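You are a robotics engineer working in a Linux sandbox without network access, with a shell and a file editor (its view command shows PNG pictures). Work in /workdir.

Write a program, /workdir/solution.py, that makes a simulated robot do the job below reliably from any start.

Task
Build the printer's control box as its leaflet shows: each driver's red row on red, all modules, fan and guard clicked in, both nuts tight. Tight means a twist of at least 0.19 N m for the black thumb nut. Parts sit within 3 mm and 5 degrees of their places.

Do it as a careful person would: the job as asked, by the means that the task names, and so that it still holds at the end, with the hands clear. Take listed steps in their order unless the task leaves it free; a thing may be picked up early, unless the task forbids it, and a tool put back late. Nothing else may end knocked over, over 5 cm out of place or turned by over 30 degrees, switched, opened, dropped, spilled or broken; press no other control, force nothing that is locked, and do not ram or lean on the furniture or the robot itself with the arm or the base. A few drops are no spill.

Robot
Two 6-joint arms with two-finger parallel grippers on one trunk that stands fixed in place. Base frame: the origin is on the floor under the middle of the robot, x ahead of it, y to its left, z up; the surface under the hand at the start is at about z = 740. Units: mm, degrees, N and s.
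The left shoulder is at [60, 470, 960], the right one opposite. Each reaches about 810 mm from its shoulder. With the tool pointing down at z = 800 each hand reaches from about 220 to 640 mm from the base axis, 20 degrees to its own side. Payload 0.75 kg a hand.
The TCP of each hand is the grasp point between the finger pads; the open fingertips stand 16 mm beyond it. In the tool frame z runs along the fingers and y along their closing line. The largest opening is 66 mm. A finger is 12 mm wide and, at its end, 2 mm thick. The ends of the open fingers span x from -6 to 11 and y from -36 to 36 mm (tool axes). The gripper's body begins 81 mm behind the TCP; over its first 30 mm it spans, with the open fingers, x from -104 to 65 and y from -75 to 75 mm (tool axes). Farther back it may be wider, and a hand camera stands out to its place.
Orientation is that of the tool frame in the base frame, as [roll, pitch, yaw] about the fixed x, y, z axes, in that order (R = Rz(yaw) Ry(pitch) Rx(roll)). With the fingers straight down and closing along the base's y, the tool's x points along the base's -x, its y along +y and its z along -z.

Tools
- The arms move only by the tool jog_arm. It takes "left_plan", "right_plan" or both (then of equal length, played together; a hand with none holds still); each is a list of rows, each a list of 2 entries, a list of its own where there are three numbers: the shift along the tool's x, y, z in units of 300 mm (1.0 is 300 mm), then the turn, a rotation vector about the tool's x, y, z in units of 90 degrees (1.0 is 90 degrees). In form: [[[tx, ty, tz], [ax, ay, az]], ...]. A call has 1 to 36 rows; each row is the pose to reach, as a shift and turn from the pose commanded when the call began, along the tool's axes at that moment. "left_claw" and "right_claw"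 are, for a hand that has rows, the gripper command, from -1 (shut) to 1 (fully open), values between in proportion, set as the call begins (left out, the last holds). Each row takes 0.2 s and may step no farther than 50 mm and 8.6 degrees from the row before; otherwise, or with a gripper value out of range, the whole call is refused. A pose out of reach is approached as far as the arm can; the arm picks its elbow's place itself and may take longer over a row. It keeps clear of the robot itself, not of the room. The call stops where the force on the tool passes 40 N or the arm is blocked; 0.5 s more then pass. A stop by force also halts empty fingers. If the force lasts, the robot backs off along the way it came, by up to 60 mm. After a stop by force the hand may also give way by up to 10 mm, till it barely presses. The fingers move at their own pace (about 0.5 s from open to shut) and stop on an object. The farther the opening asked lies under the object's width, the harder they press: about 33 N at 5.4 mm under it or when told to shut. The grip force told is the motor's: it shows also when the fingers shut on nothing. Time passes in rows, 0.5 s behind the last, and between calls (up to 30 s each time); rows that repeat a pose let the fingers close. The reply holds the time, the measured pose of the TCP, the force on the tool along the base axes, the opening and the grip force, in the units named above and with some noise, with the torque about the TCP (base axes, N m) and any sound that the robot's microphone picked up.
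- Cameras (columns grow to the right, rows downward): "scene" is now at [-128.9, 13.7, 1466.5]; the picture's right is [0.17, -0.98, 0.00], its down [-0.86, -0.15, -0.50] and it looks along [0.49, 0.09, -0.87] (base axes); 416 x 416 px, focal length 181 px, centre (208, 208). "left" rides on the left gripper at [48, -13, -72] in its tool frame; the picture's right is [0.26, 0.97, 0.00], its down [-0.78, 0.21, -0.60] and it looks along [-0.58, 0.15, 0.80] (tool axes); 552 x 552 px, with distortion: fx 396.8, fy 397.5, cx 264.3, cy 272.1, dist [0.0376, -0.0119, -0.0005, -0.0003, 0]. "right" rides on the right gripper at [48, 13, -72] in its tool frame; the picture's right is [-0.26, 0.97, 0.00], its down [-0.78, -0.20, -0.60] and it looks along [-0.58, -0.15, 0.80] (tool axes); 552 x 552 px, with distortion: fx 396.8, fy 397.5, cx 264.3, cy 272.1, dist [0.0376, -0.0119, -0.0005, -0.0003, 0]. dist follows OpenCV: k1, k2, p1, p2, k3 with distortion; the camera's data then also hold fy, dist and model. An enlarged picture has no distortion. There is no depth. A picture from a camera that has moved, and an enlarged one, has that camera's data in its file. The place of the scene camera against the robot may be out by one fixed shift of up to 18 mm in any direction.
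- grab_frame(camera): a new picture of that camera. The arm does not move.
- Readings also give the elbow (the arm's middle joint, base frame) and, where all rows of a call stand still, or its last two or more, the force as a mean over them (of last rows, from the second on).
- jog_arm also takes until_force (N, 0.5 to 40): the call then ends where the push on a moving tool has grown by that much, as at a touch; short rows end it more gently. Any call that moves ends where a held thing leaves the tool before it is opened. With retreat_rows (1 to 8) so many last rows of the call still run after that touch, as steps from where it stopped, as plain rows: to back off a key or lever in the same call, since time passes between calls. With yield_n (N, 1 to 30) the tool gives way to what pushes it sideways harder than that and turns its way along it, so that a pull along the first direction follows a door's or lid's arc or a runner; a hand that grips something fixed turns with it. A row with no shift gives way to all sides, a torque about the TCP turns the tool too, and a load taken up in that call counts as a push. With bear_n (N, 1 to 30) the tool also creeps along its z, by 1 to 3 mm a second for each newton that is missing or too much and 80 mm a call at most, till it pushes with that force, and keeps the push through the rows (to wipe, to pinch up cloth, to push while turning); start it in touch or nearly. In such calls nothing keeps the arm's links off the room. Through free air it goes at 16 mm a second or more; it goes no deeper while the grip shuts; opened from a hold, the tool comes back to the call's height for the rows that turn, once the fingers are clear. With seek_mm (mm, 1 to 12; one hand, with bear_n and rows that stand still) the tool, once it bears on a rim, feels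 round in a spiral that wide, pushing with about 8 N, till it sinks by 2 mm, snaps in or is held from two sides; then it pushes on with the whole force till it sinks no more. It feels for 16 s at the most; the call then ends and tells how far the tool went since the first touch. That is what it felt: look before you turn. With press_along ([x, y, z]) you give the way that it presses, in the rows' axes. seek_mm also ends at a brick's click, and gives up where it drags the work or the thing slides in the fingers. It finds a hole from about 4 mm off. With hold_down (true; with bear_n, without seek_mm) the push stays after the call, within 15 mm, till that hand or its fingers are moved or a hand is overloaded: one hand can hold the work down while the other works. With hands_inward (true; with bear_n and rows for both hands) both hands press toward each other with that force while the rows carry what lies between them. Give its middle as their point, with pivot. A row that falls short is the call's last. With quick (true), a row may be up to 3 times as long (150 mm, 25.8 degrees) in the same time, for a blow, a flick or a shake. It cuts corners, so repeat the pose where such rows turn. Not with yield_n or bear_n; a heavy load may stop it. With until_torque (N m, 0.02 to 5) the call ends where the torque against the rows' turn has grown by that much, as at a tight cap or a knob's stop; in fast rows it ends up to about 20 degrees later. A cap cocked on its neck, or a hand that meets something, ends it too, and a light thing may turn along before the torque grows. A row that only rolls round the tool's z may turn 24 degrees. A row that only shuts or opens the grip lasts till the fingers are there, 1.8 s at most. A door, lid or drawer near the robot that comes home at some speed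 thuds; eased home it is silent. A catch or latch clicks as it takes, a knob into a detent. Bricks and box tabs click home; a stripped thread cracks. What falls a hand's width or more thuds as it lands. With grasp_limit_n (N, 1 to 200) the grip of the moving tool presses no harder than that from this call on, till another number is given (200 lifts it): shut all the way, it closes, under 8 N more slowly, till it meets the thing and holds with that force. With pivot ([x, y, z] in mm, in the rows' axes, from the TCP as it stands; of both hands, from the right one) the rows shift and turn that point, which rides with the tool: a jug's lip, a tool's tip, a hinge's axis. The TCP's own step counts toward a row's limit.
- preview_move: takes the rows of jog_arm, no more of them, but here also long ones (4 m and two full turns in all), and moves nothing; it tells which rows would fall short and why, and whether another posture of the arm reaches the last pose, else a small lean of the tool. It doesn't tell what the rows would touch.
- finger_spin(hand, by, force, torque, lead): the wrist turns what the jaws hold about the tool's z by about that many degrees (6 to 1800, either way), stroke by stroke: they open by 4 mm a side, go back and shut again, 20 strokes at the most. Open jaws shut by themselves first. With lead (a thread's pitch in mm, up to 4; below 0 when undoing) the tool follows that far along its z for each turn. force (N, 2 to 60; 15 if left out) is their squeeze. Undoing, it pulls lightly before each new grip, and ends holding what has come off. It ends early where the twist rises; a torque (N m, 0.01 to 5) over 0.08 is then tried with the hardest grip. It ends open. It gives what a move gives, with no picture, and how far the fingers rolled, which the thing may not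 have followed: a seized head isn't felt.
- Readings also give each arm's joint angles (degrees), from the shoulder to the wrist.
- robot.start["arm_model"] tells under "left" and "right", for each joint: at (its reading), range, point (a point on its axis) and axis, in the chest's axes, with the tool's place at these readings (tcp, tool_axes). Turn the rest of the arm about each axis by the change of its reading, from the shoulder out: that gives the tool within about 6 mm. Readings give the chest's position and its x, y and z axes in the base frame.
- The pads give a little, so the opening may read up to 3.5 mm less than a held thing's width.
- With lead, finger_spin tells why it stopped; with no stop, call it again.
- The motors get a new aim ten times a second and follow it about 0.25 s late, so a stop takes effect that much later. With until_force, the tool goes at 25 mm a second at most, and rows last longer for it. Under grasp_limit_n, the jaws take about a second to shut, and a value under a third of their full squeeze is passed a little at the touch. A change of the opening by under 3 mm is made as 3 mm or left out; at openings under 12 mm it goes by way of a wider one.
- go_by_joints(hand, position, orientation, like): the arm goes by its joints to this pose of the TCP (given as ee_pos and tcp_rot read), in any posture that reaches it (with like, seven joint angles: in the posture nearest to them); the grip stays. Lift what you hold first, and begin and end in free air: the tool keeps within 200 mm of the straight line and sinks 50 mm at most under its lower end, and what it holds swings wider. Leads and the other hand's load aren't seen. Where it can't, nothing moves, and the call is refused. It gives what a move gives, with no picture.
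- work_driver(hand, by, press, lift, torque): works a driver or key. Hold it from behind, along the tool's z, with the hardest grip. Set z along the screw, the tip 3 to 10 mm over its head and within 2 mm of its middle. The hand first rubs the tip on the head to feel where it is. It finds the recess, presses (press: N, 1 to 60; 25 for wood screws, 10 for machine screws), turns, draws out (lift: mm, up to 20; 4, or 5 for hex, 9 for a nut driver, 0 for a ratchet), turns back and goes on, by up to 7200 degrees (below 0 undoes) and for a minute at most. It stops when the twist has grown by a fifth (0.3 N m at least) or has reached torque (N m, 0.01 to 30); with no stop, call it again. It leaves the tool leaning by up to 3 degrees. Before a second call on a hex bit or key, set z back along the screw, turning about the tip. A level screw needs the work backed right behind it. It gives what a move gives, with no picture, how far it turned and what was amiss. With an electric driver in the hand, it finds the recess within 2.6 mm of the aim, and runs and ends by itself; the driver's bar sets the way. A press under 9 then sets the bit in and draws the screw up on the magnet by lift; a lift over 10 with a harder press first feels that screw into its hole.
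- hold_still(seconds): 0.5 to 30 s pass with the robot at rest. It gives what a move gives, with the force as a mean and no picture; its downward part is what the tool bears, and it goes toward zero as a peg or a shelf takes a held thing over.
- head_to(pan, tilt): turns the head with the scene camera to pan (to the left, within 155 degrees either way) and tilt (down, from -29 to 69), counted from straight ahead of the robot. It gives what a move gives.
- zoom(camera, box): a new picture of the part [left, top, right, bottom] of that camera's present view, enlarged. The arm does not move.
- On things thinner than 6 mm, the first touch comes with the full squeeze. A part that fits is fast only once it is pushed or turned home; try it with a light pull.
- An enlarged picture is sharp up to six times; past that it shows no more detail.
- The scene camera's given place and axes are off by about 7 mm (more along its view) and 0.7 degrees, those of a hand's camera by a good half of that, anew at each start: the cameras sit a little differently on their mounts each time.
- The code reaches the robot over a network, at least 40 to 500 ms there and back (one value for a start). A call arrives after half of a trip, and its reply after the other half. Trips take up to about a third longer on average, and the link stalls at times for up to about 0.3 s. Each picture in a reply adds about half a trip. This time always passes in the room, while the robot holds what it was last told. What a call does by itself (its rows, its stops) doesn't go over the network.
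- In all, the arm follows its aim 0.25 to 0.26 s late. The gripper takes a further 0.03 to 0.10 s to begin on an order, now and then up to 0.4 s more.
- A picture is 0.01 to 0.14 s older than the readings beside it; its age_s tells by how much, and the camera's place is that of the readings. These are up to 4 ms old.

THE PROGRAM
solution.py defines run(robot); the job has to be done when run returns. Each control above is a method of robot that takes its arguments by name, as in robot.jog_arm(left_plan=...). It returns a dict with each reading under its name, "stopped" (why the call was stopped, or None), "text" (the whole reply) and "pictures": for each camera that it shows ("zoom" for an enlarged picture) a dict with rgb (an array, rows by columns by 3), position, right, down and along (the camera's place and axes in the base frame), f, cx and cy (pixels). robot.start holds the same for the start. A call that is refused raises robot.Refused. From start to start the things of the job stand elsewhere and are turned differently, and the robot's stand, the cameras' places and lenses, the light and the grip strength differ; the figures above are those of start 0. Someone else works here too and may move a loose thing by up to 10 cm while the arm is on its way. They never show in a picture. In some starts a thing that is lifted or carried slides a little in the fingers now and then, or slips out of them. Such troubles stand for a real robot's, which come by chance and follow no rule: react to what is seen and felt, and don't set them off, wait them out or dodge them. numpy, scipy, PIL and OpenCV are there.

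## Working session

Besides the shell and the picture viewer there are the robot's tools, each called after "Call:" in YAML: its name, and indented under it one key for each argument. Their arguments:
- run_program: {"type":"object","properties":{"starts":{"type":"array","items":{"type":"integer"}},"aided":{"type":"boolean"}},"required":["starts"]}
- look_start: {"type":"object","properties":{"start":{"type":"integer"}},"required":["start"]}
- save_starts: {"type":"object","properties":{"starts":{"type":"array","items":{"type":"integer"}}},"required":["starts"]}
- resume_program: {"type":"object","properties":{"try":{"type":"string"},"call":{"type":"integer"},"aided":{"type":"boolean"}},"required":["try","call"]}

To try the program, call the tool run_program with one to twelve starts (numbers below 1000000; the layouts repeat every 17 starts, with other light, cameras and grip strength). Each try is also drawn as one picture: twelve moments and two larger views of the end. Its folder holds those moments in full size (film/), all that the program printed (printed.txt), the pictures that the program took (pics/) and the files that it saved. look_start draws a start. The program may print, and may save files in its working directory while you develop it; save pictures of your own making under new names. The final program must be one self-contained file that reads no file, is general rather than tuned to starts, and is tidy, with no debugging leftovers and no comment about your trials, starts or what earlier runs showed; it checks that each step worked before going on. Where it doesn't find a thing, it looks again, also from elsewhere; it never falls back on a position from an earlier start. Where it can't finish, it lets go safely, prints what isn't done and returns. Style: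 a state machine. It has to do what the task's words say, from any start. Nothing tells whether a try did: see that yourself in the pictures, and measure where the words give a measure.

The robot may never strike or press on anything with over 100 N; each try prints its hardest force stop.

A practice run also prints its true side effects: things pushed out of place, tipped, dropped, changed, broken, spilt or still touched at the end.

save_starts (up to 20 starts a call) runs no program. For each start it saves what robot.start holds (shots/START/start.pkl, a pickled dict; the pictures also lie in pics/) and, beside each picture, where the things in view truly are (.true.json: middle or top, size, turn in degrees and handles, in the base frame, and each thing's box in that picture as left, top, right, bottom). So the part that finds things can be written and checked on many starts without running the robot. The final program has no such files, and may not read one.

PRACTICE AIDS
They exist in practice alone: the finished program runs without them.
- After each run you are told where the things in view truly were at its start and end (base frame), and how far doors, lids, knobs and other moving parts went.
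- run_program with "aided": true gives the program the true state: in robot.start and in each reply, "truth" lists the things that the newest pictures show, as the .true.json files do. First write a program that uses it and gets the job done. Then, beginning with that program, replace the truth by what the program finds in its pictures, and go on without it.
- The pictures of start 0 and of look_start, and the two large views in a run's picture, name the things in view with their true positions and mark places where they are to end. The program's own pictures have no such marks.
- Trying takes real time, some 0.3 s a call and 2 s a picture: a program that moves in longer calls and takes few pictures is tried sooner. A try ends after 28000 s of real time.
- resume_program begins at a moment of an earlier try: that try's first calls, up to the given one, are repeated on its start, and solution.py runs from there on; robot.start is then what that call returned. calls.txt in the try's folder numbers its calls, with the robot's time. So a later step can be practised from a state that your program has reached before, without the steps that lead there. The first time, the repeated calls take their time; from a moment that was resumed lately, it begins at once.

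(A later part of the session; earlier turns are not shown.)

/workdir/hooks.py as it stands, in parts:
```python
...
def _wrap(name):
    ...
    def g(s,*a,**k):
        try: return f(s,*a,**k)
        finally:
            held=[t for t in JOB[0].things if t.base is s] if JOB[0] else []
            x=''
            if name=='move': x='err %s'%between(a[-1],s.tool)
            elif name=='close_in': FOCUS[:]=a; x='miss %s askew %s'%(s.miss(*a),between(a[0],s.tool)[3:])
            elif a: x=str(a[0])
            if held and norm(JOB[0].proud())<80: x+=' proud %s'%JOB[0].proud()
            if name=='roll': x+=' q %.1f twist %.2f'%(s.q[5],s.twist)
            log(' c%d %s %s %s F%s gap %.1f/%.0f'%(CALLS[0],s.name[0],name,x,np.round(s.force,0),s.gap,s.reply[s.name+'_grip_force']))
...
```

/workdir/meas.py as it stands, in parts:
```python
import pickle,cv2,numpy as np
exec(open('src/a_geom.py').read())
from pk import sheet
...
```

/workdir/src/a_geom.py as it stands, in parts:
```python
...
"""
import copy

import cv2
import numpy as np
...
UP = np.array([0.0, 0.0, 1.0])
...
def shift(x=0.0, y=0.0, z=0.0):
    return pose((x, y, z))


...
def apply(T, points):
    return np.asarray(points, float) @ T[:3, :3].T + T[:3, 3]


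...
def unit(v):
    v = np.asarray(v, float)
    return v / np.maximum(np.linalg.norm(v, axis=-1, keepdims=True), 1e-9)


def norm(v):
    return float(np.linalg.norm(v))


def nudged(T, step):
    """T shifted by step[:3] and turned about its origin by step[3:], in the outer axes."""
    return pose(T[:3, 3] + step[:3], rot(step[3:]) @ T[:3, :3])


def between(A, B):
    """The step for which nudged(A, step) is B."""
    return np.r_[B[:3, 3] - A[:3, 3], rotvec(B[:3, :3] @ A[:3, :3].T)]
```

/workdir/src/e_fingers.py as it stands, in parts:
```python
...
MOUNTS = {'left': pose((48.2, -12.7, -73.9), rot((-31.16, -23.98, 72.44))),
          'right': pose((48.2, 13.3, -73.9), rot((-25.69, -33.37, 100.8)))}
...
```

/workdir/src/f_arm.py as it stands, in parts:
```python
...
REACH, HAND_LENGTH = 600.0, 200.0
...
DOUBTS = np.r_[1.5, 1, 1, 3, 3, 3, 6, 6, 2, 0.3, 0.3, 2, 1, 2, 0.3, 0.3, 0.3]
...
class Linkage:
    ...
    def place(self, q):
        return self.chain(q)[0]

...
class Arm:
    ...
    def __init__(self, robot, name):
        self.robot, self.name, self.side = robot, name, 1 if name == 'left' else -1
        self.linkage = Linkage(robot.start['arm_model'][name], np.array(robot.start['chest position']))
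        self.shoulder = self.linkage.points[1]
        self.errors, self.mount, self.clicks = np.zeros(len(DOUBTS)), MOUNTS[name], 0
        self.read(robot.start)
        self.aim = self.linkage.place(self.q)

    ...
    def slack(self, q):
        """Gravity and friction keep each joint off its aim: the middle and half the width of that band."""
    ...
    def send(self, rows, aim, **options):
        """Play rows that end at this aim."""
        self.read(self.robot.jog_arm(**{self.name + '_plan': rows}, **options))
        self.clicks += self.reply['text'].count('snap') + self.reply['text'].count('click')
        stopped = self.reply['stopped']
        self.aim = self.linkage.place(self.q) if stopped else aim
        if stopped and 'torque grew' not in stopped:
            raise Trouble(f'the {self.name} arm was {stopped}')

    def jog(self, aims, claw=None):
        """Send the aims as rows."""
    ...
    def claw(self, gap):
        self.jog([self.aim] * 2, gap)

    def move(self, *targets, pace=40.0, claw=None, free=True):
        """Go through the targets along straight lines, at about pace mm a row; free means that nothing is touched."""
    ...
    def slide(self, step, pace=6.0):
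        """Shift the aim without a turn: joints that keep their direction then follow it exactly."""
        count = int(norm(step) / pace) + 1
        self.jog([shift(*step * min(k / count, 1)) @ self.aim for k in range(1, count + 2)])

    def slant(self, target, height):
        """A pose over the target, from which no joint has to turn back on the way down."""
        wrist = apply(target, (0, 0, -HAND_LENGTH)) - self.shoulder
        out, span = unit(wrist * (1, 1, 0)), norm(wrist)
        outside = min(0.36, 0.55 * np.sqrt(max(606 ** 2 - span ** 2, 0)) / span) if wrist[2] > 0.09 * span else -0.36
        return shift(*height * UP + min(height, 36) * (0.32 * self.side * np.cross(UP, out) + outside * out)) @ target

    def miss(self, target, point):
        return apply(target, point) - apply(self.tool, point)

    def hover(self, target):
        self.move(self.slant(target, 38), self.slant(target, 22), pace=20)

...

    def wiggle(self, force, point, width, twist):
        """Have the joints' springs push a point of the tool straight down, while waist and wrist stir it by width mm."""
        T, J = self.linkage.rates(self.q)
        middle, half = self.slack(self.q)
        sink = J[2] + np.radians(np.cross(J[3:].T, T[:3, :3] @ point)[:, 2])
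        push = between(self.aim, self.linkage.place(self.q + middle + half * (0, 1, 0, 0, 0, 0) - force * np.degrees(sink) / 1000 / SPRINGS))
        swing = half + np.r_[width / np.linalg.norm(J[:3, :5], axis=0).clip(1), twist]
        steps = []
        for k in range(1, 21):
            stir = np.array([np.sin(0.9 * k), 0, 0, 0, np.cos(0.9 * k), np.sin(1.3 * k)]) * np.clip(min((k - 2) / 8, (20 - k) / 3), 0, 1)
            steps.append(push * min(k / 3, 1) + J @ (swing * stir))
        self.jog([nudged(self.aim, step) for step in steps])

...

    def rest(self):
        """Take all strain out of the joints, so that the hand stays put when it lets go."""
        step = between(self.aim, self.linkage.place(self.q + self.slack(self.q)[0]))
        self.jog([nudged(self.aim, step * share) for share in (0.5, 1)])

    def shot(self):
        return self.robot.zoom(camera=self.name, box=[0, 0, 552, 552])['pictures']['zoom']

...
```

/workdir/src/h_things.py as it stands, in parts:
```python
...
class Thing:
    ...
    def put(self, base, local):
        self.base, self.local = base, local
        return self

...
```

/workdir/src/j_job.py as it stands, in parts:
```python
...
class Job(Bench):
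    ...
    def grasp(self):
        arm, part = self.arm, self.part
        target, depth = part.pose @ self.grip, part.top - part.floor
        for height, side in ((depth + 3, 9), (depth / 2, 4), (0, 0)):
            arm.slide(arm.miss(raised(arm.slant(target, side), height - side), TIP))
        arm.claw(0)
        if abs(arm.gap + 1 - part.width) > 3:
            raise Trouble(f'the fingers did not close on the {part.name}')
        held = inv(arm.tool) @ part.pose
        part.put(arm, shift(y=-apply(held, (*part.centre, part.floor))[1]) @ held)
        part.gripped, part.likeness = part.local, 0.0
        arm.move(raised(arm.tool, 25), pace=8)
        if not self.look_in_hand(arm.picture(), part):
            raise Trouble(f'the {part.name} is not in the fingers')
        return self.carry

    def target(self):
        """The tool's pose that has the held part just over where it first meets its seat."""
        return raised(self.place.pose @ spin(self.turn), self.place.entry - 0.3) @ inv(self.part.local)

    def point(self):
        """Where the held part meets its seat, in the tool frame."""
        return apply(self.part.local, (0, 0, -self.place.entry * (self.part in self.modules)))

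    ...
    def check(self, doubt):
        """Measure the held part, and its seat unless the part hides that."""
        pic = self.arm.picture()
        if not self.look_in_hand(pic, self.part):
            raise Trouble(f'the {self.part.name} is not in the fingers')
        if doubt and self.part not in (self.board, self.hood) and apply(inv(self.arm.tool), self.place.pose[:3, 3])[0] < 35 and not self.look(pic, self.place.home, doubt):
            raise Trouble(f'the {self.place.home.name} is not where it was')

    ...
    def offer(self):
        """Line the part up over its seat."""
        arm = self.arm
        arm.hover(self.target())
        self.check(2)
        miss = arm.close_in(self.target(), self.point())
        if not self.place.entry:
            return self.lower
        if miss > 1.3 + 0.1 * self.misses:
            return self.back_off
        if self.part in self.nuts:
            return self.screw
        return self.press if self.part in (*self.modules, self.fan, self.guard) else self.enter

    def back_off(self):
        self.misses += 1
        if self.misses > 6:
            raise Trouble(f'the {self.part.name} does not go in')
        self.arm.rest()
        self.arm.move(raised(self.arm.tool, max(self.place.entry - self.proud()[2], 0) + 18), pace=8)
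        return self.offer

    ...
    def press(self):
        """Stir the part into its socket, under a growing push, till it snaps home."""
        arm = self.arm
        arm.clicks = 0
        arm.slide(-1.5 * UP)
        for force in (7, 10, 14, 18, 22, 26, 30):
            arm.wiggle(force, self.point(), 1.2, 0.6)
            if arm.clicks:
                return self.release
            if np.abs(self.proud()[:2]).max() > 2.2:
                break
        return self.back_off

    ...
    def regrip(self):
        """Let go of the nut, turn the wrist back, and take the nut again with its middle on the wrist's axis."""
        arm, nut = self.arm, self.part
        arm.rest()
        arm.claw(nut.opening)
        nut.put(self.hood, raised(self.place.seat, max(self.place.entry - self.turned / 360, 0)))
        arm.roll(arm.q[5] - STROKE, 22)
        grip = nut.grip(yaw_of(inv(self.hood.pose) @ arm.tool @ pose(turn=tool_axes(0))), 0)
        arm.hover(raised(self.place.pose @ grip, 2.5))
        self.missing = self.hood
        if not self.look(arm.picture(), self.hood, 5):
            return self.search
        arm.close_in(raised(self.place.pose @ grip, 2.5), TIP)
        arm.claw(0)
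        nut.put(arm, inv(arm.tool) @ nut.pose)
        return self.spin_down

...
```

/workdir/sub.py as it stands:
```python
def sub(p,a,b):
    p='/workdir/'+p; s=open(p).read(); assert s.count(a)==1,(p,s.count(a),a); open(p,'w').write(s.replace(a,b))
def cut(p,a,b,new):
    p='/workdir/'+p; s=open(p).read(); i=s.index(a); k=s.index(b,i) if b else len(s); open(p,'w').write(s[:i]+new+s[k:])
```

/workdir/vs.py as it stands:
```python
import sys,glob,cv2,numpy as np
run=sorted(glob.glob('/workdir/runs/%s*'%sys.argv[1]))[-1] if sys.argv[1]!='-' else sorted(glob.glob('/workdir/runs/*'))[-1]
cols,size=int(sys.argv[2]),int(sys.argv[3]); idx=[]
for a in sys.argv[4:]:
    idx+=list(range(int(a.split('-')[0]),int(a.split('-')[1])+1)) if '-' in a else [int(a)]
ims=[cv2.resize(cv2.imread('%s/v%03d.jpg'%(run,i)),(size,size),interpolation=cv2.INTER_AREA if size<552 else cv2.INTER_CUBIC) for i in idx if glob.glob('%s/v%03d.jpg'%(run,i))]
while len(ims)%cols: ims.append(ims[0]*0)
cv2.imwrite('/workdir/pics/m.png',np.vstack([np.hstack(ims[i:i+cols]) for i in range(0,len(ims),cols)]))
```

```bash
cd /workdir; ./L 050 | grep -v " roll " | cut -c1-230 | tail -120
```

```text
 c819 l slide [-6.04 2.69 -13.16] F[8 -16 -1] gap 39.1/0
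 c820 l slide [-0.64 -1.31 -0.32] F[2 -4 -3] gap 39.1/0
 c821 l slide [-1.05 -0.6 -3.62] F[7 -13 -0] gap 39.1/0
 c822 l slide [-0.86 1.9 -5.35] F[7 -15 -2] gap 39.1/0
 c822 l close_in miss [0.5 -1.7 3.47] askew [0.4 -0.08 0.72] F[7 -15 -2] gap 39.1/0
 c823 l claw 0 F[3 -4 0] gap 24.2/33
-- spin_down right nut 
-- regrip right nut 
 c825 l rest proud [-0.91 -3.6 2.44] F[4 -8 1] gap 24.2/33
 c826 l claw 39.4 proud [-1.52 -3.87 1.75] F[6 -11 2] gap 39.1/0
 c828 l move err [-1.26 0.06 -2.41 0.05 0.02 -0.22] F[8 -14 -0] gap 39.1/0
 v18 c829 look doubt 5 share 0.61 moved [-1.14 1.29 -0.2 -0.44 -0.14 -0.81] 0.8s
 c830 l slide [-5.47 2.26 -8.11] F[11 -17 1] gap 39.1/0
 c831 l slide [-4.33 -0.1 -6.14] F[11 -17 4] gap 38.9/0
 c832 l slide [-5.39 0.23 -9.3] F[13 -16 9] gap 38.4/0
 c833 l slide [-5.57 0.29 -11.03] F[13 -10 17] gap 38.4/0
 c833 l close_in miss [-5.84 1.65 -11.34] askew [-2.05 -1.41 1.17] F[13 -10 17] gap 38.4/0
 c834 l claw 0 F[1 -6 15] gap 0.0/24
-- spin_down right nut 
-- regrip right nut 
 c836 l rest proud [-4.65 -21.99 -6.39] F[-2 3 0] gap 0.0/24
 c837 l claw 39.4 proud [4.08 -36.53 -5.8] F[-4 -9 1] gap 38.0/0
 c839 l move err [-1.87 1.09 -3.99 0.54 0.28 -0.07] F[4 -5 4] gap 39.1/0
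 v19 c840 look doubt 5 share 0.41 moved [-4 16.29 1.06 -0.77 0.24 -2.99] 0.6s
 c841 l slide [-9.68 16.29 -5.22] F[9 -17 7] gap 38.6/0
 c842 l slide [-2.2 3.6 -3.54] F[4 -9 2] gap 39.1/0
 c843 l slide [0.8 -4.44 2.24] F[-6 15 -1] gap 39.1/0
 c844 l slide [-1.82 -0.27 -5.56] F[2 -3 5] gap 39.1/0
 c844 l close_in miss [-2.12 2.35 -5.17] askew [0.61 -0.23 2.68] F[2 -3 5] gap 39.1/0
 c845 l claw 0 F[-2 1 5] gap 23.7/33
-- spin_down right nut 
-- regrip right nut 
 c847 l rest proud [1.01 2.41 -0.19] F[-2 4 -4] gap 22.5/33
 c848 l claw 39.4 proud [1.08 2.18 -0.12] F[-1 4 -2] gap 39.6/0
 c850 l move err [-1.84 -1.12 -2.41 -0.06 0.16 -0.15] F[0 -2 -2] gap 39.6/0
 v20 c851 look doubt 5 share 0.65 moved [-1.16 1.18 -0.53 -0.42 0.1 0.11] 0.8s
 c852 l slide [-3.58 3.23 -10.69] F[7 -12 -1] gap 39.6/0
 c853 l slide [-2.88 0.83 -6.27] F[6 -11 0] gap 39.6/0
 c854 l slide [-1.36 -0.38 -3.1] F[5 -10 -1] gap 39.6/0
 c855 l slide [-0.31 1.57 -4.47] F[5 -11 1] gap 39.6/0
 c855 l close_in miss [0.02 0.12 -0.08] askew [-0.35 0.24 -0.34] F[5 -11 1] gap 39.6/0
 c856 l claw 0 F[8 -15 2] gap 24.8/33
-- spin_down right nut 
-- regrip right nut 
 c858 l rest proud [-0.8 -3.53 -0.29] F[-1 3 -0] gap 24.8/33
 c859 l claw 39.4 proud [-0.68 -3.71 -0.19] F[-1 2 -2] gap 39.8/0
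 c861 l move err [-0.07 -0.55 -0.05 0.39 0.07 -0.23] F[1 -2 4] gap 39.8/0
 v21 c862 look doubt 5 share 0.64 moved [-1.98 0.96 -0.52 -0.34 0.07 -0.93] 0.8s
 c863 l slide [-7.5 2.81 -11.03] F[4 -7 2] gap 39.8/0
 c864 l slide [-1.36 -0.76 0.42] F[5 -8 2] gap 39.8/0
 c865 l slide [-0.56 0.21 -2.1] F[4 -7 1] gap 39.8/0
 c866 l slide [-0.22 -0.43 -1.93] F[-0 0 1] gap 39.8/0
 c866 l close_in miss [-0.45 -0.28 -1.73] askew [1.01 0.45 0.54] F[-0 0 1] gap 39.8/0
 c867 l claw 0 F[3 -6 5] gap 24.6/34
-- spin_down right nut 
 <868 jog_arm> stopped in row 21 (left hand): the torque grew by the amount asked; the commanded pose is now the measured one
-- release right nut 
 c877 l rest proud [-0.21 0.46 -0.35] F[1 -3 -8] gap 24.2/33
 c878 l claw 39.4 proud [-0.11 0.73 0.04] F[4 -6 -4] gap 39.1/0
 c879 l move err [1.98 -2.88 13.01 -1.31 -0.68 1.06] F[0 0 -6] gap 39.1/0
 v22 c880 look doubt 6 share 0.70 moved [0.77 -0.65 -0.31 -0.36 -0.11 0.03] 0.4s
 v23 c880 release doubt 2 share 0.65 moved [-0.16 -0.37 -1.87 0.64 -0.36 0] 0.4s
== state choose at call 880
-- choose right nut 
== state approach at call 880
-- approach fan tilt 33
 c881 l move err [-0.16 2.13 -2.14 -0.03 0.13 0.07] F[2 -2 4] gap 54.1/0
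 v24 c882 look doubt 15 share 0.82 moved [-2.28 4.09 -1.33 0.02 -0.05 0.6] 0.7s
 c883 l move err [0.4 -0.17 0.69 -0.05 -0.11 0.47] F[-16 11 5] gap 54.1/0
 v25 c884 look doubt 3 share 0.75 moved [-0.53 0.14 -0.81 0.1 -0.07 0.03] 0.5s
-- grasp fan 
 c885 l slide [0.75 -5.76 -11.19] F[-14 10 4] gap 54.1/0
 c886 l slide [1.08 -2.95 -7.65] F[-11 9 5] gap 54.1/0
 c887 l slide [-0.1 -1.75 -5.87] F[-15 10 6] gap 54.1/0
 c888 l claw 0 F[-2 2 4] gap 38.9/32
 c889 l move err [-2.2 0.7 -1.8 0.25 0.25 -0.32] F[16 -10 -8] gap 38.9/33
 v26 c890 look_in_hand doubt 2 share 0.45 moved [-1.42 0.06 0.36 -0.21 -1.75 0.08] 0.9s
-- carry fan 
 c891 l move err [-0.07 -0.43 -1.33 -0.13 -0.14 -0.32] F[9 -7 -4] gap 38.9/34
 v27 c892 look_in_hand doubt 2 share 0.57 moved [-0.44 0.23 0.7 -0.47 1.07 -0.3] 1.1s
 v28 c892 look doubt 10 share 0.72 moved [-0.82 1.31 -0.78 -0.03 0.03 0.28] 0.6s
== state offer at call 892
-- offer fan 
 c893 l move err [0.25 -0.37 1.81 -0.18 0.15 0.39] proud [0.25 10.86 31.54] F[3 -1 5] gap 38.9/33
 v29 c894 look_in_hand doubt 2 share 0.56 moved [-0.04 0.2 0.02 -0.16 1.37 -0.41] 1.2s
 v30 c894 look doubt 2 share 0.57 moved [-0.14 -0.76 -0.64 -0.27 -0.1 -0.11] 0.0s
 c895 l slide [-5.35 -0.27 -13.04] proud [0.13 5.41 19.34] F[2 -1 5] gap 38.9/33
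 c896 l slide [-2.44 0.42 -6.66] proud [0.57 3.21 13.34] F[3 -1 6] gap 38.9/33
 c897 l slide [-1.75 0.76 -3.85] proud [0.97 1.58 9.7] F[2 -1 4] gap 38.9/33
 c898 l slide [-0.95 1.07 -2.01] proud [0.24 0.36 7.73] F[2 -2 6] gap 38.9/33
 c898 l close_in miss [-0.31 0.25 -0.04] askew [-0.17 0.71 0.04] proud [0.24 0.36 7.73] F[2 -2 6] gap 38.9/33
-- press fan 
 c899 l slide [-0 -0 -1.5] proud [0.34 0.1 6.49] F[1 -2 5] gap 38.9/33
 c900 l wiggle 7 proud [0.34 -0.12 2.61] F[2 -4 2] gap 38.9/33
 c901 l wiggle 10 proud [0.01 -0.33 1.18] F[-7 3 6] gap 38.9/33
 c902 l wiggle 14 proud [0.29 -0.11 0.76] F[-1 0 12] gap 38.9/34
 c903 l wiggle 18 proud [0.65 0 0.33] F[-4 4 17] gap 38.9/33
 <904 jog_arm> heard: snap
 c904 l wiggle 22 proud [0.68 0.18 -0.3] F[-3 4 19] gap 38.6/32
-- release fan 
 <905 jog_arm> heard: pop
 c905 l rest proud [0.47 0.21 0.15] F[-2 4 3] gap 38.6/32
 c906 l claw 54 proud [1.94 0.54 1.97] F[-1 1 1] gap 53.6/0
 c907 l move err [0.92 -0.33 -1.22 -0 -0.25 -0.28] F[-1 -0 -8] gap 53.6/0
 v31 c908 look doubt 6 share 0.71 moved [0.29 0 -0.28 0.09 -0.13 0.02] 0.6s
 v32 c908 release doubt 2 share 0.70 moved [-0.1 0.09 0.22 -0.38 0.2 -0.15] 1.0s
== state choose at call 908
-- choose fan 
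== state approach at call 908
-- approach fan guard tilt 45
 c909 l move err [-0.97 1.47 0.07 -0.13 0.53 0.48] F[2 -3 5] gap 58.7/0
 v33 c910 look doubt 15 share 0.78 moved [0.03 4.53 -0.72 -0.05 0.4 0.63] 0.9s
 c911 l move err [0.91 0.62 -0.2 -0.13 -0.03 0.35] F[-15 18 5] gap 58.7/0
 v34 c912 look doubt 3 share 0.70 moved [0.12 0.22 -0.14 0.04 0.52 0.12] 0.9s
-- grasp fan guard 
 c913 l slide [-0.78 -6.7 -10.23] F[-16 19 5] gap 58.7/0
 c914 l slide [-0.69 -2.63 -6.82] F[-15 19 7] gap 58.7/0
 c915 l slide [0.98 -2.36 -3.52] F[-23 28 11] gap 58.7/0
 <916 jog_arm> stopped in row 1 (left hand): the force on the tool passed its limit at 40 N (the readings are from after the stop); the commanded pose is now the measured one
 c916 l claw 0 F[9 -12 -2] gap 0.0/0
```

View /workdir/runs/050_start4/film.png

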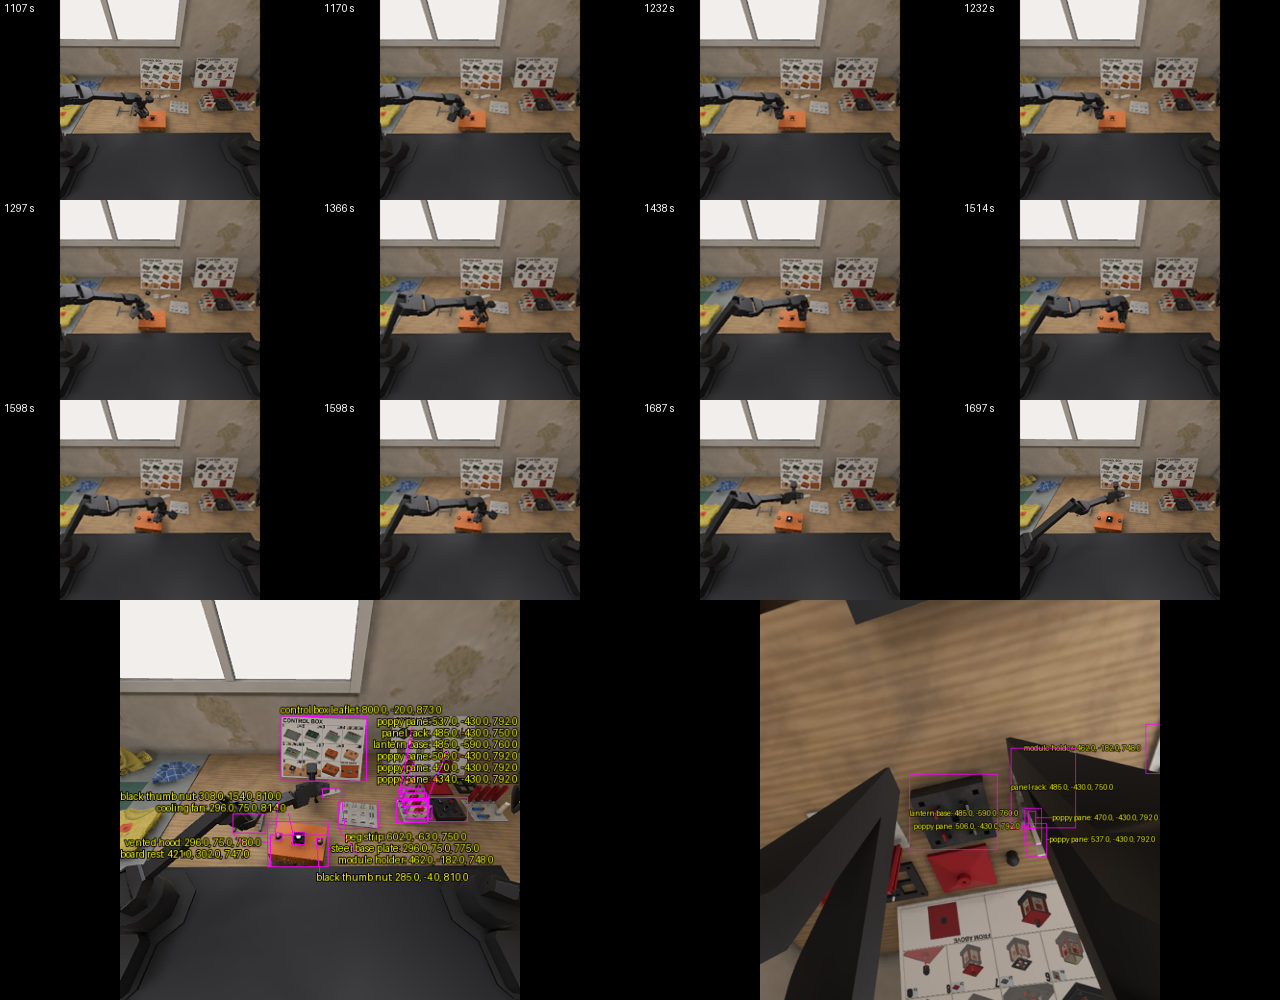

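```bash
cd /workdir; ./L 050 | cut -c1-200 | head -135; grep -l "pop" runs/*/log.txt
```

```text
== state choose at call 735
-- choose left nut 
 c736 l move err [-2.01 1.12 0.89 0.08 0.05 0.06] F[-4 -3 -6] gap 39.3/0
== state approach at call 736
-- approach right nut tilt 15
 c737 r move err [-0.36 -1.06 -1.7 -0.23 0.45 0] F[-2 -1 4] gap 39.6/0
 v0 c738 look doubt 15 share 0.57 moved [0.06 0.58 -1.4 -0.07 0.37 -0.01] 0.6s
 c739 r move err [1.56 -1.12 0.68 0.27 -0.28 0.06] F[-17 -9 4] gap 39.6/0
 v1 c740 look doubt 3 share 0.54 moved [0.45 0.02 -1.25 -0.09 0.36 0] 0.4s
-- grasp right nut 
 c741 r slide [0.84 6.98 -11.54] F[-17 -9 4] gap 39.6/0
 c742 r slide [0.79 1.58 -8.63] F[-17 -9 3] gap 39.6/0
 c743 r slide [0.76 1.27 -5.61] F[-17 -9 4] gap 39.6/0
 c744 r claw 0 F[-8 -5 4] gap 24.4/33
 c745 r move err [-2.17 -0.87 -1.25 -0.36 0.58 -0.27] F[-0 -0 -7] gap 24.4/33
 v2 c746 look_in_hand doubt 2 share 0.65 moved [-1.14 -0.32 -0.03 -0 0.4 0] 0.5s
-- carry right nut 
 c747 r move err [-0.55 1.36 -2.47 0.18 -0.38 0.23] proud [-6.62 14.61 67.34] F[-2 -5 -2] gap 24.4/33
 v3 c748 look_in_hand doubt 2 share 0.70 moved [-1.11 -0.21 -0.06 -0.31 0.37 0.18] 0.7s
 v4 c748 look doubt 10 share 0.70 moved [-0.02 -2.8 -1.25 0.24 -0.18 -0.46] 0.5s
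== state offer at call 748
-- offer right nut 
 c749 r move err [-1.88 0.5 -1.84 0.12 0.05 0.16] proud [-5.19 7.69 19.82] F[2 4 4] gap 24.4/33
 v5 c750 look_in_hand doubt 2 share 0.66 moved [-1.12 -0.33 -0.04 0.03 0.4 -0.02] 0.6s
 v6 c750 look doubt 2 share 0.73 moved [-0.02 0.19 -1.28 0.25 -0.19 0.05] 0.0s
 c751 r slide [-2.53 -2.38 -9.18] proud [-2.17 5.17 12.27] F[2 2 5] gap 24.4/34
 c752 r slide [-2.54 -0.83 -7.59] proud [-1.41 3.11 3.99] F[2 2 5] gap 24.4/33
 c753 r slide [-1.89 -0.78 -2.51] proud [0.01 1.27 1.1] F[3 3 4] gap 24.4/33
 c754 r slide [-0.83 0.23 -1.4] proud [-0.73 0.33 0.31] F[1 3 4] gap 24.4/33
 c754 r close_in miss [-0.34 -0.72 -0.61] askew [-0.02 -0.39 0.42] proud [-0.73 0.33 0.31] F[1 3 4] gap 24.4/33
-- lower right nut 
 c755 r slide [-0 -0 -2.5] proud [-1.07 0.29 -0.39] F[1 1 7] gap 24.4/33
-- release right nut 
 c756 r rest proud [0.36 -0.03 -0.5] F[2 2 -1] gap 24.4/33
 c757 r claw 39.4 proud [0.21 0.3 -0.28] F[2 6 -2] gap 39.3/0
 c758 r move err [0.75 0.41 0.48 -0.29 0.1 -0.29] F[2 4 -6] gap 39.3/0
== state choose at call 758
-- choose right nut 
 c759 r move err [1.13 -0.27 -0.53 -0.04 -0.4 0.21] F[-5 4 -7] gap 39.3/0
== state approach at call 759
-- approach right nut tilt 0
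 c760 l move err [2.23 0.62 0.34 0.16 0.15 0.31] F[-5 13 -1] gap 39.3/0
 v7 c761 look doubt 15 share 0.64 moved [1.39 1.03 -2.03 0.07 0.04 0] 0.4s
 c762 l move err [-0 -0.71 0.43 -0.07 -0.14 0.14] F[3 -3 4] gap 39.3/0
 v8 c763 look doubt 3 share 0.52 moved [0.06 -0.49 -2.13 0.02 0.03 -0] 0.3s
-- grasp right nut 
 c764 l slide [-5.66 2.78 -11.53] F[2 -4 4] gap 39.3/0
 c765 l slide [-1.49 0.13 -7.45] F[1 -1 4] gap 39.3/0
 c766 l slide [-1.98 1.23 -6.26] F[2 -3 5] gap 39.3/0
 c767 l claw 0 F[0 0 6] gap 24.8/33
 c768 l move err [-0.03 -0.3 0.51 0.32 0.22 0.17] proud [-32.02 -40.72 25] F[-0 0 -8] gap 24.8/33
 v9 c769 look_in_hand doubt 2 share 0.42 moved [-0.31 0.42 -0.5 0.34 -0.08 -0] 0.4s
-- carry right nut 
 c770 l move err [0.19 1.51 -0.63 -0.46 0 -0.01] F[-8 13 -0] gap 24.8/34
 v10 c771 look_in_hand doubt 2 share 0.43 moved [-0.37 0.46 -0.45 0.26 -0.19 -0] 0.3s
 v11 c771 look doubt 10 share 0.74 moved [0.92 2.71 -0.01 -0.08 0.06 0.55] 0.4s
== state offer at call 771
-- offer right nut 
 c772 l move err [-0.41 0.78 -4.86 0.62 0.2 -0.06] proud [0.6 8.18 22.85] F[6 -13 2] gap 24.8/33
 v12 c773 look_in_hand doubt 2 share 0.43 moved [-0.32 0.42 -0.5 0.34 -0.11 0] 0.5s
 v13 c773 look doubt 2 share 0.71 moved [0.37 -0.34 -0.34 0.26 -0.15 -0.05] 0.0s
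 c774 l slide [-3.35 -0.93 -7.01] proud [1.41 4.37 19.46] F[4 -6 2] gap 24.8/33
 c775 l slide [-1.95 1.11 -8.76] proud [0.68 3.36 11.25] F[5 -9 2] gap 24.8/33
 c776 l slide [-2.22 0.56 -3.76] proud [-0.2 1.29 6.58] F[3 -5 2] gap 24.8/33
 c777 l slide [-0.88 -0.23 -0.89] proud [0.23 1.31 6.37] F[6 -8 2] gap 24.8/34
 c777 l close_in miss [-1.29 0.27 -0.67] askew [-0.03 0.44 -0.07] proud [0.23 1.31 6.37] F[6 -8 2] gap 24.8/34
== state screw at call 777
-- screw right nut 
 c778 l slide [-0 -0 -1] proud [0.26 1.31 5.25] F[9 -16 5] gap 24.8/33
 c779 l wiggle 4 proud [0.34 1.38 4.93] F[-4 8 10] gap 24.8/33
-- spin_down right nut 
 c780 l roll 153.22591399119207 proud [-0.82 -1.06 3.66] q -149.6 twist 0.02 F[-3 5 13] gap 24.8/33
-- regrip right nut 
 c781 l rest proud [-1.1 -1.12 3.9] F[-1 4 -1] gap 24.8/33
 c782 l claw 39.4 proud [-0.12 -0.54 4.05] F[2 -2 -0] gap 39.8/0
 c783 l roll -299.74289454250584 q 149.7 twist -0.06 F[-2 2 -0] gap 39.8/0
 c784 l move err [1.12 0.56 -3.06 0.14 0.07 -0.37] F[12 -22 -2] gap 39.8/0
 v14 c785 look doubt 5 share 0.63 moved [-0.73 0.53 -0.32 -0.21 0.27 -0.16] 1.1s
 c786 l slide [-5.51 1.16 -7.22] F[12 -22 -3] gap 39.8/0
 c787 l slide [-1.43 0.4 -7.33] F[-3 6 -5] gap 39.8/0
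 c788 l slide [-0.45 0.15 -6.54] F[7 -14 1] gap 39.8/0
 c789 l slide [-1.92 1.81 -7.67] F[9 -14 -0] gap 39.8/0
 c789 l close_in miss [-0.31 0.4 0.31] askew [0.05 -0.62 -0.3] F[9 -14 -0] gap 39.8/0
 c790 l claw 0 F[9 -18 2] gap 24.6/33
-- spin_down right nut 
 c791 l roll 299.44553491855345 proud [0.23 -1.78 5.08] q -149.8 twist -0.01 F[5 -11 -0] gap 24.6/33
-- regrip right nut 
 c792 l rest proud [0.1 -2.12 5.2] F[-9 18 -1] gap 24.6/33
 c793 l claw 39.4 proud [-0.54 -1.97 6.04] F[-6 9 -3] gap 39.6/0
 c794 l roll -299.5987237076863 q 149.8 twist -0.05 F[-6 12 -1] gap 39.6/0
 c795 l move err [-1.75 -1.3 2.55 -0.17 -0.03 0.26] F[4 -7 4] gap 39.6/0
 v15 c796 look doubt 5 share 0.63 moved [-1 0.45 -0.5 -0.24 0.22 -0.66] 0.9s
 c797 l slide [-4.26 2.54 -13.7] F[6 -11 1] gap 39.6/0
 c798 l slide [-1.7 -0.77 -1.99] F[5 -8 2] gap 39.6/0
 c799 l slide [-2.09 -0.2 -4.59] F[4 -7 2] gap 39.6/0
 c800 l slide [-0.9 1.86 -4.35] F[5 -8 2] gap 39.6/0
 c800 l close_in miss [0.13 0.02 1.92] askew [-0.07 0.14 0.8] F[5 -8 2] gap 39.6/0
 c801 l claw 0 F[1 -3 -0] gap 24.4/33
-- spin_down right nut 
 c802 l roll 299.5232714311386 proud [-0.23 -2.17 3.87] q -149.5 twist 0.03 F[4 -10 5] gap 24.4/33
-- regrip right nut 
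 c803 l rest proud [-0.48 -2.28 4.11] F[-10 18 -8] gap 24.4/33
 c804 l claw 39.4 proud [0.27 -2.04 4.17] F[5 -9 0] gap 39.3/0
 c805 l roll -299.5007118230262 q 149.4 twist -0.05 F[1 -1 -0] gap 39.3/0
 c806 l move err [0.3 -0.56 0.22 -0.04 -0.03 -0.3] F[11 -19 -1] gap 39.3/0
 v16 c807 look doubt 5 share 0.64 moved [-1.39 1.19 -0.68 -0.24 0.26 -0.89] 0.9s
 c808 l slide [-6.91 2.5 -11.41] F[9 -19 -3] gap 39.3/0
 c809 l slide [-0.89 -0.05 -4.17] F[10 -18 -1] gap 39.3/0
 c810 l slide [-1.92 -0.38 -3.98] F[9 -18 -2] gap 39.3/0
 c811 l slide [-0.04 -0.4 -2.19] F[6 -12 -2] gap 39.3/0
 c811 l close_in miss [-0.46 0.66 -2.05] askew [-0.19 -0.05 0.4] F[6 -12 -2] gap 39.3/0
 c812 l claw 0 F[-5 11 -3] gap 24.2/33
-- spin_down right nut 
 c813 l roll 299.05227498281386 proud [0.09 -1.9 3.09] q -149.6 twist 0.11 F[-0 -1 -0] gap 24.2/33
-- regrip right nut 
 c814 l rest proud [0.09 -2 3.09] F[-6 10 0] gap 24.2/33
 c815 l claw 39.4 proud [-0.31 -2.35 3.3] F[-5 10 -1] gap 39.1/0
 c816 l roll -299.5987938958449 q 150.0 twist -0.04 F[5 -10 2] gap 39.1/0
 c817 l move err [-0.44 -1.45 2.42 -0.07 -0.25 0.19] F[6 -12 2] gap 39.1/0
 v17 c818 look doubt 5 share 0.63 moved [-1.44 0.38 -0.43 -0.23 0.28 -0.66] 0.9s
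 c819 l slide [-6.04 2.69 -13.16] F[8 -16 -1] gap 39.1/0
 c820 l slide [-0.64 -1.31 -0.32] F[2 -4 -3] gap 39.1/0
 c821 l slide [-1.05 -0.6 -3.62] F[7 -13 -0] gap 39.1/0
 c822 l slide [-0.86 1.9 -5.35] F[7 -15 -2] gap 39.1/0
 c822 l close_in miss [0.5 -1.7 3.47] askew [0.4 -0.08 0.72] F[7 -15 -2] gap 39.1/0
 c823 l claw 0 F[3 -4 0] gap 24.2/33
-- spin_down right nut 
 c824 l roll 300.15011648922706 proud [-1.33 -3.74 2.55] q -150.1 twist 0.07 F[-11 18 -2] gap 24.2/33
-- regrip right nut 
 c825 l rest proud [-0.91 -3.6 2.44] F[4 -8 1] gap 24.2/33
 c826 l claw 39.4 proud [-1.52 -3.87 1.75] F[6 -11 2] gap 39.1/0
 c827 l roll -300.3935079315419 q 149.8 twist -0.08 F[3 -8 -0] gap 39.1/0
 c828 l move err [-1.26 0.06 -2.41 0.05 0.02 -0.22] F[8 -14 -0] gap 39.1/0
 v18 c829 look doubt 5 share 0.61 moved [-1.14 1.29 -0.2 -0.44 -0.14 -0.81] 0.8s
 c830 l slide [-5.47 2.26 -8.11] F[11 -17 1] gap 39.1/0
runs/050_start4/log.txt
```

```bash
cd /workdir; python vs.py 050 3 480 17 18 19 20 33 34
```

```text
(no output)
```

View /workdir/pics/m.png

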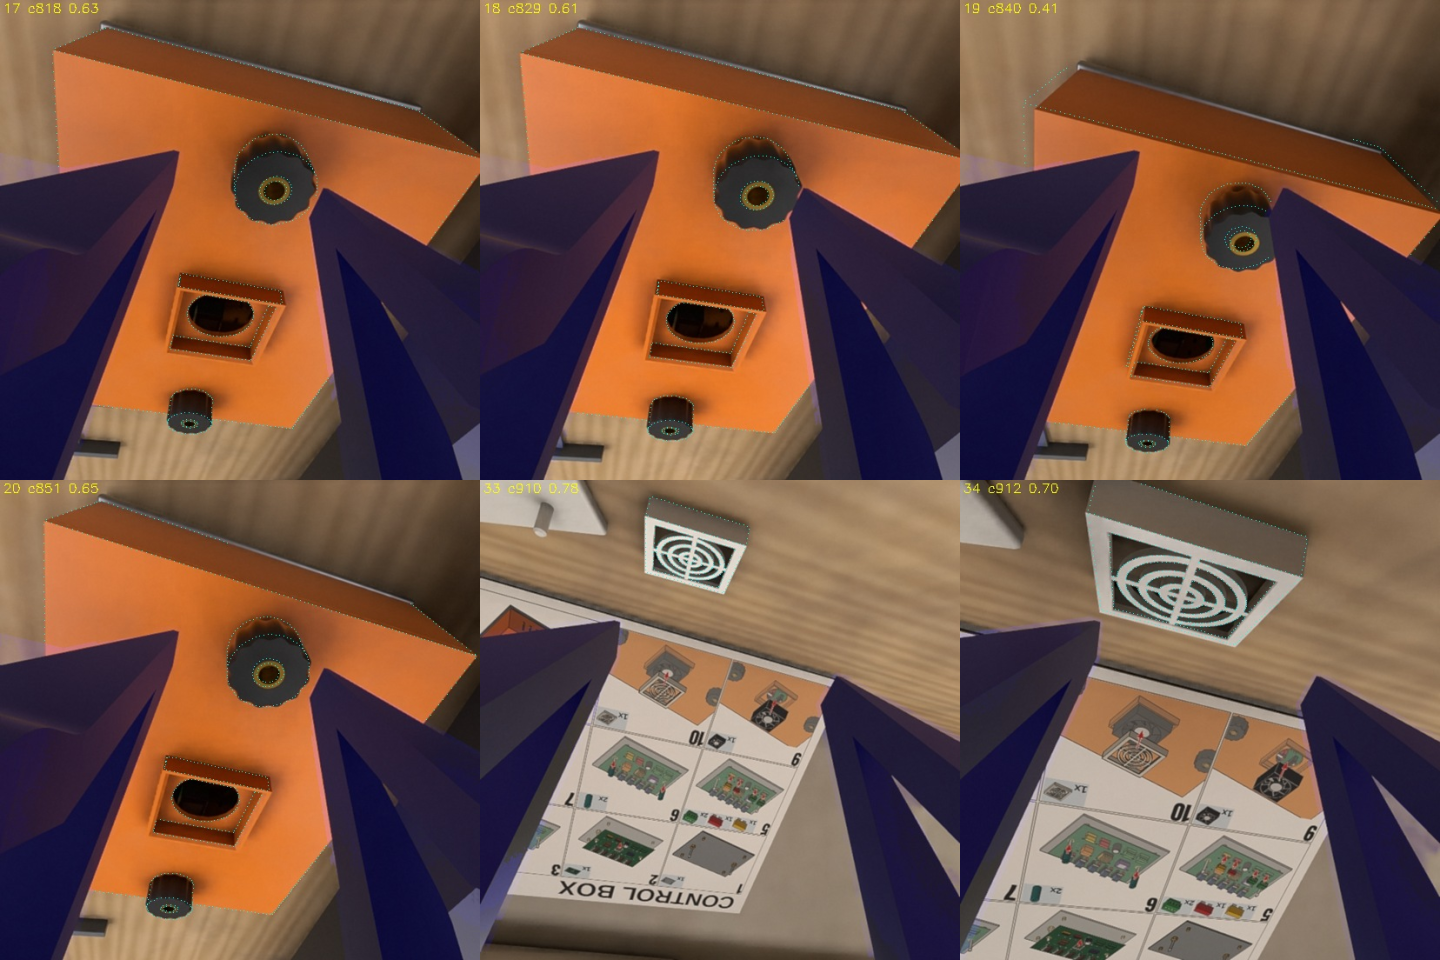

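```bash
cd /workdir; cat > /tmp/e.py <<'EOF'
from sub import *
cut('src/f_arm.py',"    def slant(self","    def miss(self",'''    def slant(self, target, height, drop=0.0):
        """A pose over the target, from which no joint has to turn back on the way to it and drop mm farther down."""
        wrist = apply(target, (0, 0, -HAND_LENGTH)) - self.shoulder
        out, span = unit(wrist * (1, 1, 0)), norm(wrist)
        rise, bend = wrist[2] / span, np.sqrt(max(606 ** 2 - span ** 2, 0)) / span
        outside = np.clip(0.5 * bend - rise, 0, 0.36) if drop > 9 and rise > 0.09 else -0.3 - max(rise, 0.06)
        return shift(*height * UP + min(height, 36) * (0.32 * self.side * np.cross(UP, out) + outside * out)) @ target

''')
cut('src/f_arm.py',"    def hover(self","    def wiggle(self",'''    def hover(self, target, drop=0.0):
        self.move(self.slant(target, 38, drop), self.slant(target, 22, drop), pace=20)

    def close_in(self, target, point, drop=0.0):
        """Come down the slant till a point of the tool is where the target has it.  Gives the miss sideways."""
        short = shift(*(self.slant(target, 1, drop) - target)[:2, 3]) @ target
        for height in (11, 5, 1.8, 0):
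            self.slide(self.miss(self.slant(short, height, drop), point))
        return norm(self.miss(short, point)[:2])

''')
cut('src/f_arm.py',"    def rest(self","    def shot(self",'''    def rest(self, claw=None, lean=0.0):
        """Take the strain out of the joints, so that the hand stays put.  With lean up to 1 it tends downward."""
        middle, half = self.slack(self.q)
        step = between(self.aim, self.linkage.place(self.q + middle + half * (0, lean, 0, 0, 0, 0)))
        self.jog([nudged(self.aim, step * share) for share in (0.5, 1)], claw)

''')
sub('src/f_arm.py',"""        self.clicks += self.reply['text'].count('snap') + self.reply['text'].count('click')
""","""        for sound in re.findall(r'\\b(snap|click|pop)\\b', self.reply['text']):
            self.clicked = sound != 'pop'
""")
sub('src/f_arm.py',"self.errors, self.mount, self.clicks = np.zeros(len(DOUBTS)), MOUNTS[name], 0","self.errors, self.mount, self.clicked = np.zeros(len(DOUBTS)), MOUNTS[name], False")
sub('src/a_geom.py',"import copy\n","import copy\nimport re\n")
sub('src/j_job.py',"""        arm.hover(self.target())
        self.check(2)
        miss = arm.close_in(self.target(), self.point())""","""        arm.hover(self.target(), self.place.entry)
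        self.check(2)
        miss = arm.close_in(self.target(), self.point(), self.place.entry)""")
sub('src/j_job.py',"""        arm.clicks = 0
""","""        arm.clicked = False
""")
sub('src/j_job.py',"""            if arm.clicks:
                return self.release
""","""            if arm.clicked:
                return self.release
""")
sub('src/j_job.py',"""        arm.claw(0)
        if abs(arm.gap""","""        arm.rest(claw=0)
        if abs(arm.gap""")
sub('src/j_job.py',"        arm.claw(nut.opening)\n","        arm.claw(52)\n")
sub('src/j_job.py',"""        arm.claw(0)
        nut.put(arm""","""        arm.rest(claw=0)
        nut.put(arm""")
sub('src/j_job.py',"""        arm.rest()
        arm.claw(part.opening)
""","""        arm.rest(lean=1.0 * arm.clicked)
        arm.claw(part.opening)
""")
sub('hooks.py',"elif name=='close_in': FOCUS[:]=a; x='miss %s askew %s'%(s.miss(*a),","elif name=='close_in': FOCUS[:]=a; x='miss %s askew %s'%(s.miss(*a[:2]),")
EOF
python /tmp/e.py; ./B 050 880 "def PATCH(j):
    for a in j.arms: a.clicked=False"
```

```text
(no output)
```

Call:
resume_program:
  try: "050_start4"
  call: 880

```text
start 4: the program crashed; ended at 1696 s after 36 calls; force stops 0; side effects: cb guard is still touched; picture: runs/051_start4/film.png
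truly, at the start (base frame, mm): steel base plate middle [455.0, 71.0, 775.0], turned -95.0 degrees; main board middle [421.0, 303.0, 766.0], turned -89.0 degrees; vented hood middle [665.0, 334.0, 772.0], turned -72.0 degrees; motor driver middle [518.0, -133.0, 761.0], turned -100.0 degrees; motor driver middle [512.0, -172.0, 761.0], turned -100.0 degrees; motor driver middle [505.0, -212.0, 761.0], turned -100.0 degrees; motor driver middle [498.0, -251.0, 761.0], turned -100.0 degrees; motor driver middle [453.0, -243.0, 761.0], turned -100.0 degrees; radio module middle [473.0, -125.0, 757.0], turned -100.0 degrees; heat sink middle [466.0, -164.0, 758.0], turned -100.0 degrees; heater relay middle [459.0, -204.0, 759.0], turned -100.0 degrees; terminal block middle [428.0, -117.0, 759.0], turned -100.0 degrees; terminal block middle [421.0, -156.0, 759.0], turned -100.0 degrees; red blade fuse middle [414.0, -196.0, 760.0], turned -100.0 degrees; yellow blade fuse middle [407.0, -235.0, 760.0], turned -100.0 degrees; cooling fan middle [639.0, 115.0, 750.0], turned -114.0 degrees
truly, at the end (base frame, mm): steel base plate middle [296.0, 75.0, 775.0], turned -99.0 degrees; main board middle [296.0, 74.0, 770.0], turned -98.0 degrees; vented hood middle [296.0, 75.0, 780.0], turned -98.0 degrees; heat sink middle [296.0, 74.0, 771.0], turned -97.0 degrees; heater relay middle [290.0, 33.0, 772.0], turned -97.0 degrees; cooling fan middle [296.0, 75.0, 813.0], turned 171.0 degrees; fan guard middle [597.0, 29.0, 745.0], turned -88.0 degrees; black thumb nut middle [285.0, -4.0, 810.0], turned 127.0 degrees; black thumb nut middle [308.0, 154.0, 810.0], turned 112.0 degrees; peg strip middle [602.0, -63.0, 750.0], turned -72.0 degrees; control box leaflet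 middle [800.0, -20.0, 873.0], turned -94.0 degrees; module holder middle [462.0, -182.0, 748.0], turned -99.0 degrees; board rest middle [421.0, 302.0, 747.0], turned -89.0 degrees; poppy pane middle [434.0, -430.0, 792.0], turned -90.0 degrees; poppy pane middle [470.0, -430.0, 792.0], turned -90.0 degrees; poppy pane middle [506.0, -430.0, 792.0], turned -90.0 degrees
Traceback (most recent call last):
  File "solution.py", line 1596, in run
    drive(job,getattr(job,job._next),globals().get('UNTIL'))
    ~~~~~^^^^^^^^^^^^^^^^^^^^^^^^^^^^^^^^^^^^^^^^^^^^^^^^^^^
  File "solution.py", line 1589, in drive
    state=state()
  File "solution.py", line 1356, in grasp
    raise Trouble(f'the fingers did not close on the {part.name}')
<run_path>.Trouble: the fingers did not close on the fan guard
```

```bash
cd /workdir; ./L | cut -c1-200
```

```text
== state approach at call 880
-- approach fan tilt 33
 c881 l move err [-0.59 2.06 -2.3 -0.04 -0 0.38] F[3 -2 6] gap 54.1/0
 v0 c882 look doubt 15 share 0.82 moved [-2.44 3.94 -1.19 0.01 -0.04 0.6] 0.5s
 c883 l move err [0.89 -2.25 0.87 0.2 0.14 0] F[-16 10 3] gap 54.1/0
 v1 c884 look doubt 3 share 0.75 moved [-0.22 0.19 -0.93 0.11 -0.05 0.09] 0.7s
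-- grasp fan 
 c885 l slide [0.67 -3.65 -11.58] F[-12 9 5] gap 54.1/0
 c886 l slide [1 -3.66 -7.94] F[-16 11 4] gap 54.1/0
 c887 l slide [0.89 -1.91 -5.04] F[-17 12 5] gap 54.1/0
 c888 l rest F[12 -8 0] gap 38.9/33
 c889 l move err [-3.24 0.8 -1.78 -0.01 0.04 -0.47] F[18 -11 -7] gap 38.9/33
 v2 c890 look_in_hand doubt 2 share 0.68 moved [-0.21 0.27 -0.36 -0.07 -0.33 0.02] 0.7s
-- carry fan 
 c891 l move err [-0.56 -0.91 -0.5 -0.15 -0.06 -0.36] F[10 -8 -4] gap 38.9/33
 v3 c892 look_in_hand doubt 2 share 0.59 moved [-0.26 0.28 0.25 -0.3 -0.66 0.13] 1.0s
 v4 c892 look doubt 10 share 0.77 moved [-0.9 1.17 -0.44 -0.04 -0.01 0.26] 0.6s
== state offer at call 892
-- offer fan 
 c893 l move err [1.55 -1.68 2.29 -0.2 -0.46 0.03] proud [-9.86 -0.56 32.01] F[-6 7 3] gap 38.9/33
 v5 c894 look_in_hand doubt 2 share 0.58 moved [0.23 0.2 -0.47 0.02 -0.35 0.21] 1.2s
 v6 c894 look doubt 2 share 0.55 moved [0.03 -0.38 -0.5 -0.13 -0.05 -0.04] 0.0s
 c895 l slide [-1.28 -4.64 -13.7] proud [-4.88 -0.78 20.42] F[-3 4 5] gap 38.9/33
 c896 l slide [-0.11 -1.82 -7.71] proud [-3.18 -0.31 13.55] F[-4 4 3] gap 38.9/34
 c897 l slide [-0.21 -1.75 -4.04] proud [-1.67 -1.29 8.89] F[-6 8 4] gap 38.9/33
 c898 l slide [1.03 -1.32 -1.18] proud [-0.46 -0.15 7.98] F[-6 8 4] gap 38.9/33
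 c898 l close_in miss [0.1 -0.5 -0.28] askew [-0.21 -0.13 -0.31] proud [-0.46 -0.15 7.98] F[-6 8 4] gap 38.9/33
-- press fan 
 c899 l slide [-0 -0 -1.5] proud [0.31 -0.15 6.62] F[-4 6 5] gap 38.9/33
 c900 l wiggle 7 proud [-0.22 -0.52 3.17] F[0 -4 1] gap 38.9/33
 c901 l wiggle 10 proud [0.15 -0.85 0.76] F[2 -5 7] gap 38.9/33
 c902 l wiggle 14 proud [0.35 -0.59 0.41] F[-1 -0 13] gap 38.9/33
 c903 l wiggle 18 proud [0.46 -0.52 0.31] F[1 0 16] gap 38.9/33
 <904 jog_arm> heard: snap
 c904 l wiggle 22 proud [0.72 -0.09 -0.34] F[1 -2 19] gap 38.9/33
-- release fan 
 c905 l rest proud [0.57 -0.02 -0.08] F[-3 5 6] gap 38.9/33
 c906 l claw 54 proud [-0.61 -2.21 -2.48] F[-5 5 3] gap 53.8/0
 c907 l move err [-0.58 0.35 -1.51 -0.03 0.26 -0.33] F[-1 -1 -7] gap 53.8/0
 v7 c908 look doubt 6 share 0.66 moved [0.15 0.31 -0.36 -0.22 -0.19 -0.14] 0.5s
 v8 c908 release doubt 2 share 0.70 moved [0.14 -0.46 -0.4 0.1 0.13 -0.8] 0.9s
== state choose at call 908
-- choose fan 
== state approach at call 908
-- approach fan guard tilt 45
 c909 l move err [0.05 2.52 0.32 -0.25 0.19 0.53] F[2 -4 4] gap 58.9/0
 v9 c910 look doubt 15 share 0.79 moved [-0.18 4.71 -0.74 -0.05 0.4 0.72] 0.7s
 c911 l move err [1.58 1.18 0.51 0.22 0.01 0.63] F[-14 17 5] gap 58.9/0
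 v10 c912 look doubt 3 share 0.71 moved [0.57 0.12 -0.15 0.04 0.46 0.15] 1.0s
-- grasp fan guard 
 c913 l slide [-0.99 -7.48 -10.93] F[-15 19 6] gap 58.9/0
 c914 l slide [-0.08 -2.22 -7.47] F[-20 25 9] gap 58.9/0
 c915 l slide [-1.68 0.09 -12.93] F[-4 4 10] gap 58.9/0
 c916 l rest F[15 -19 -4] gap 0.0/26
```

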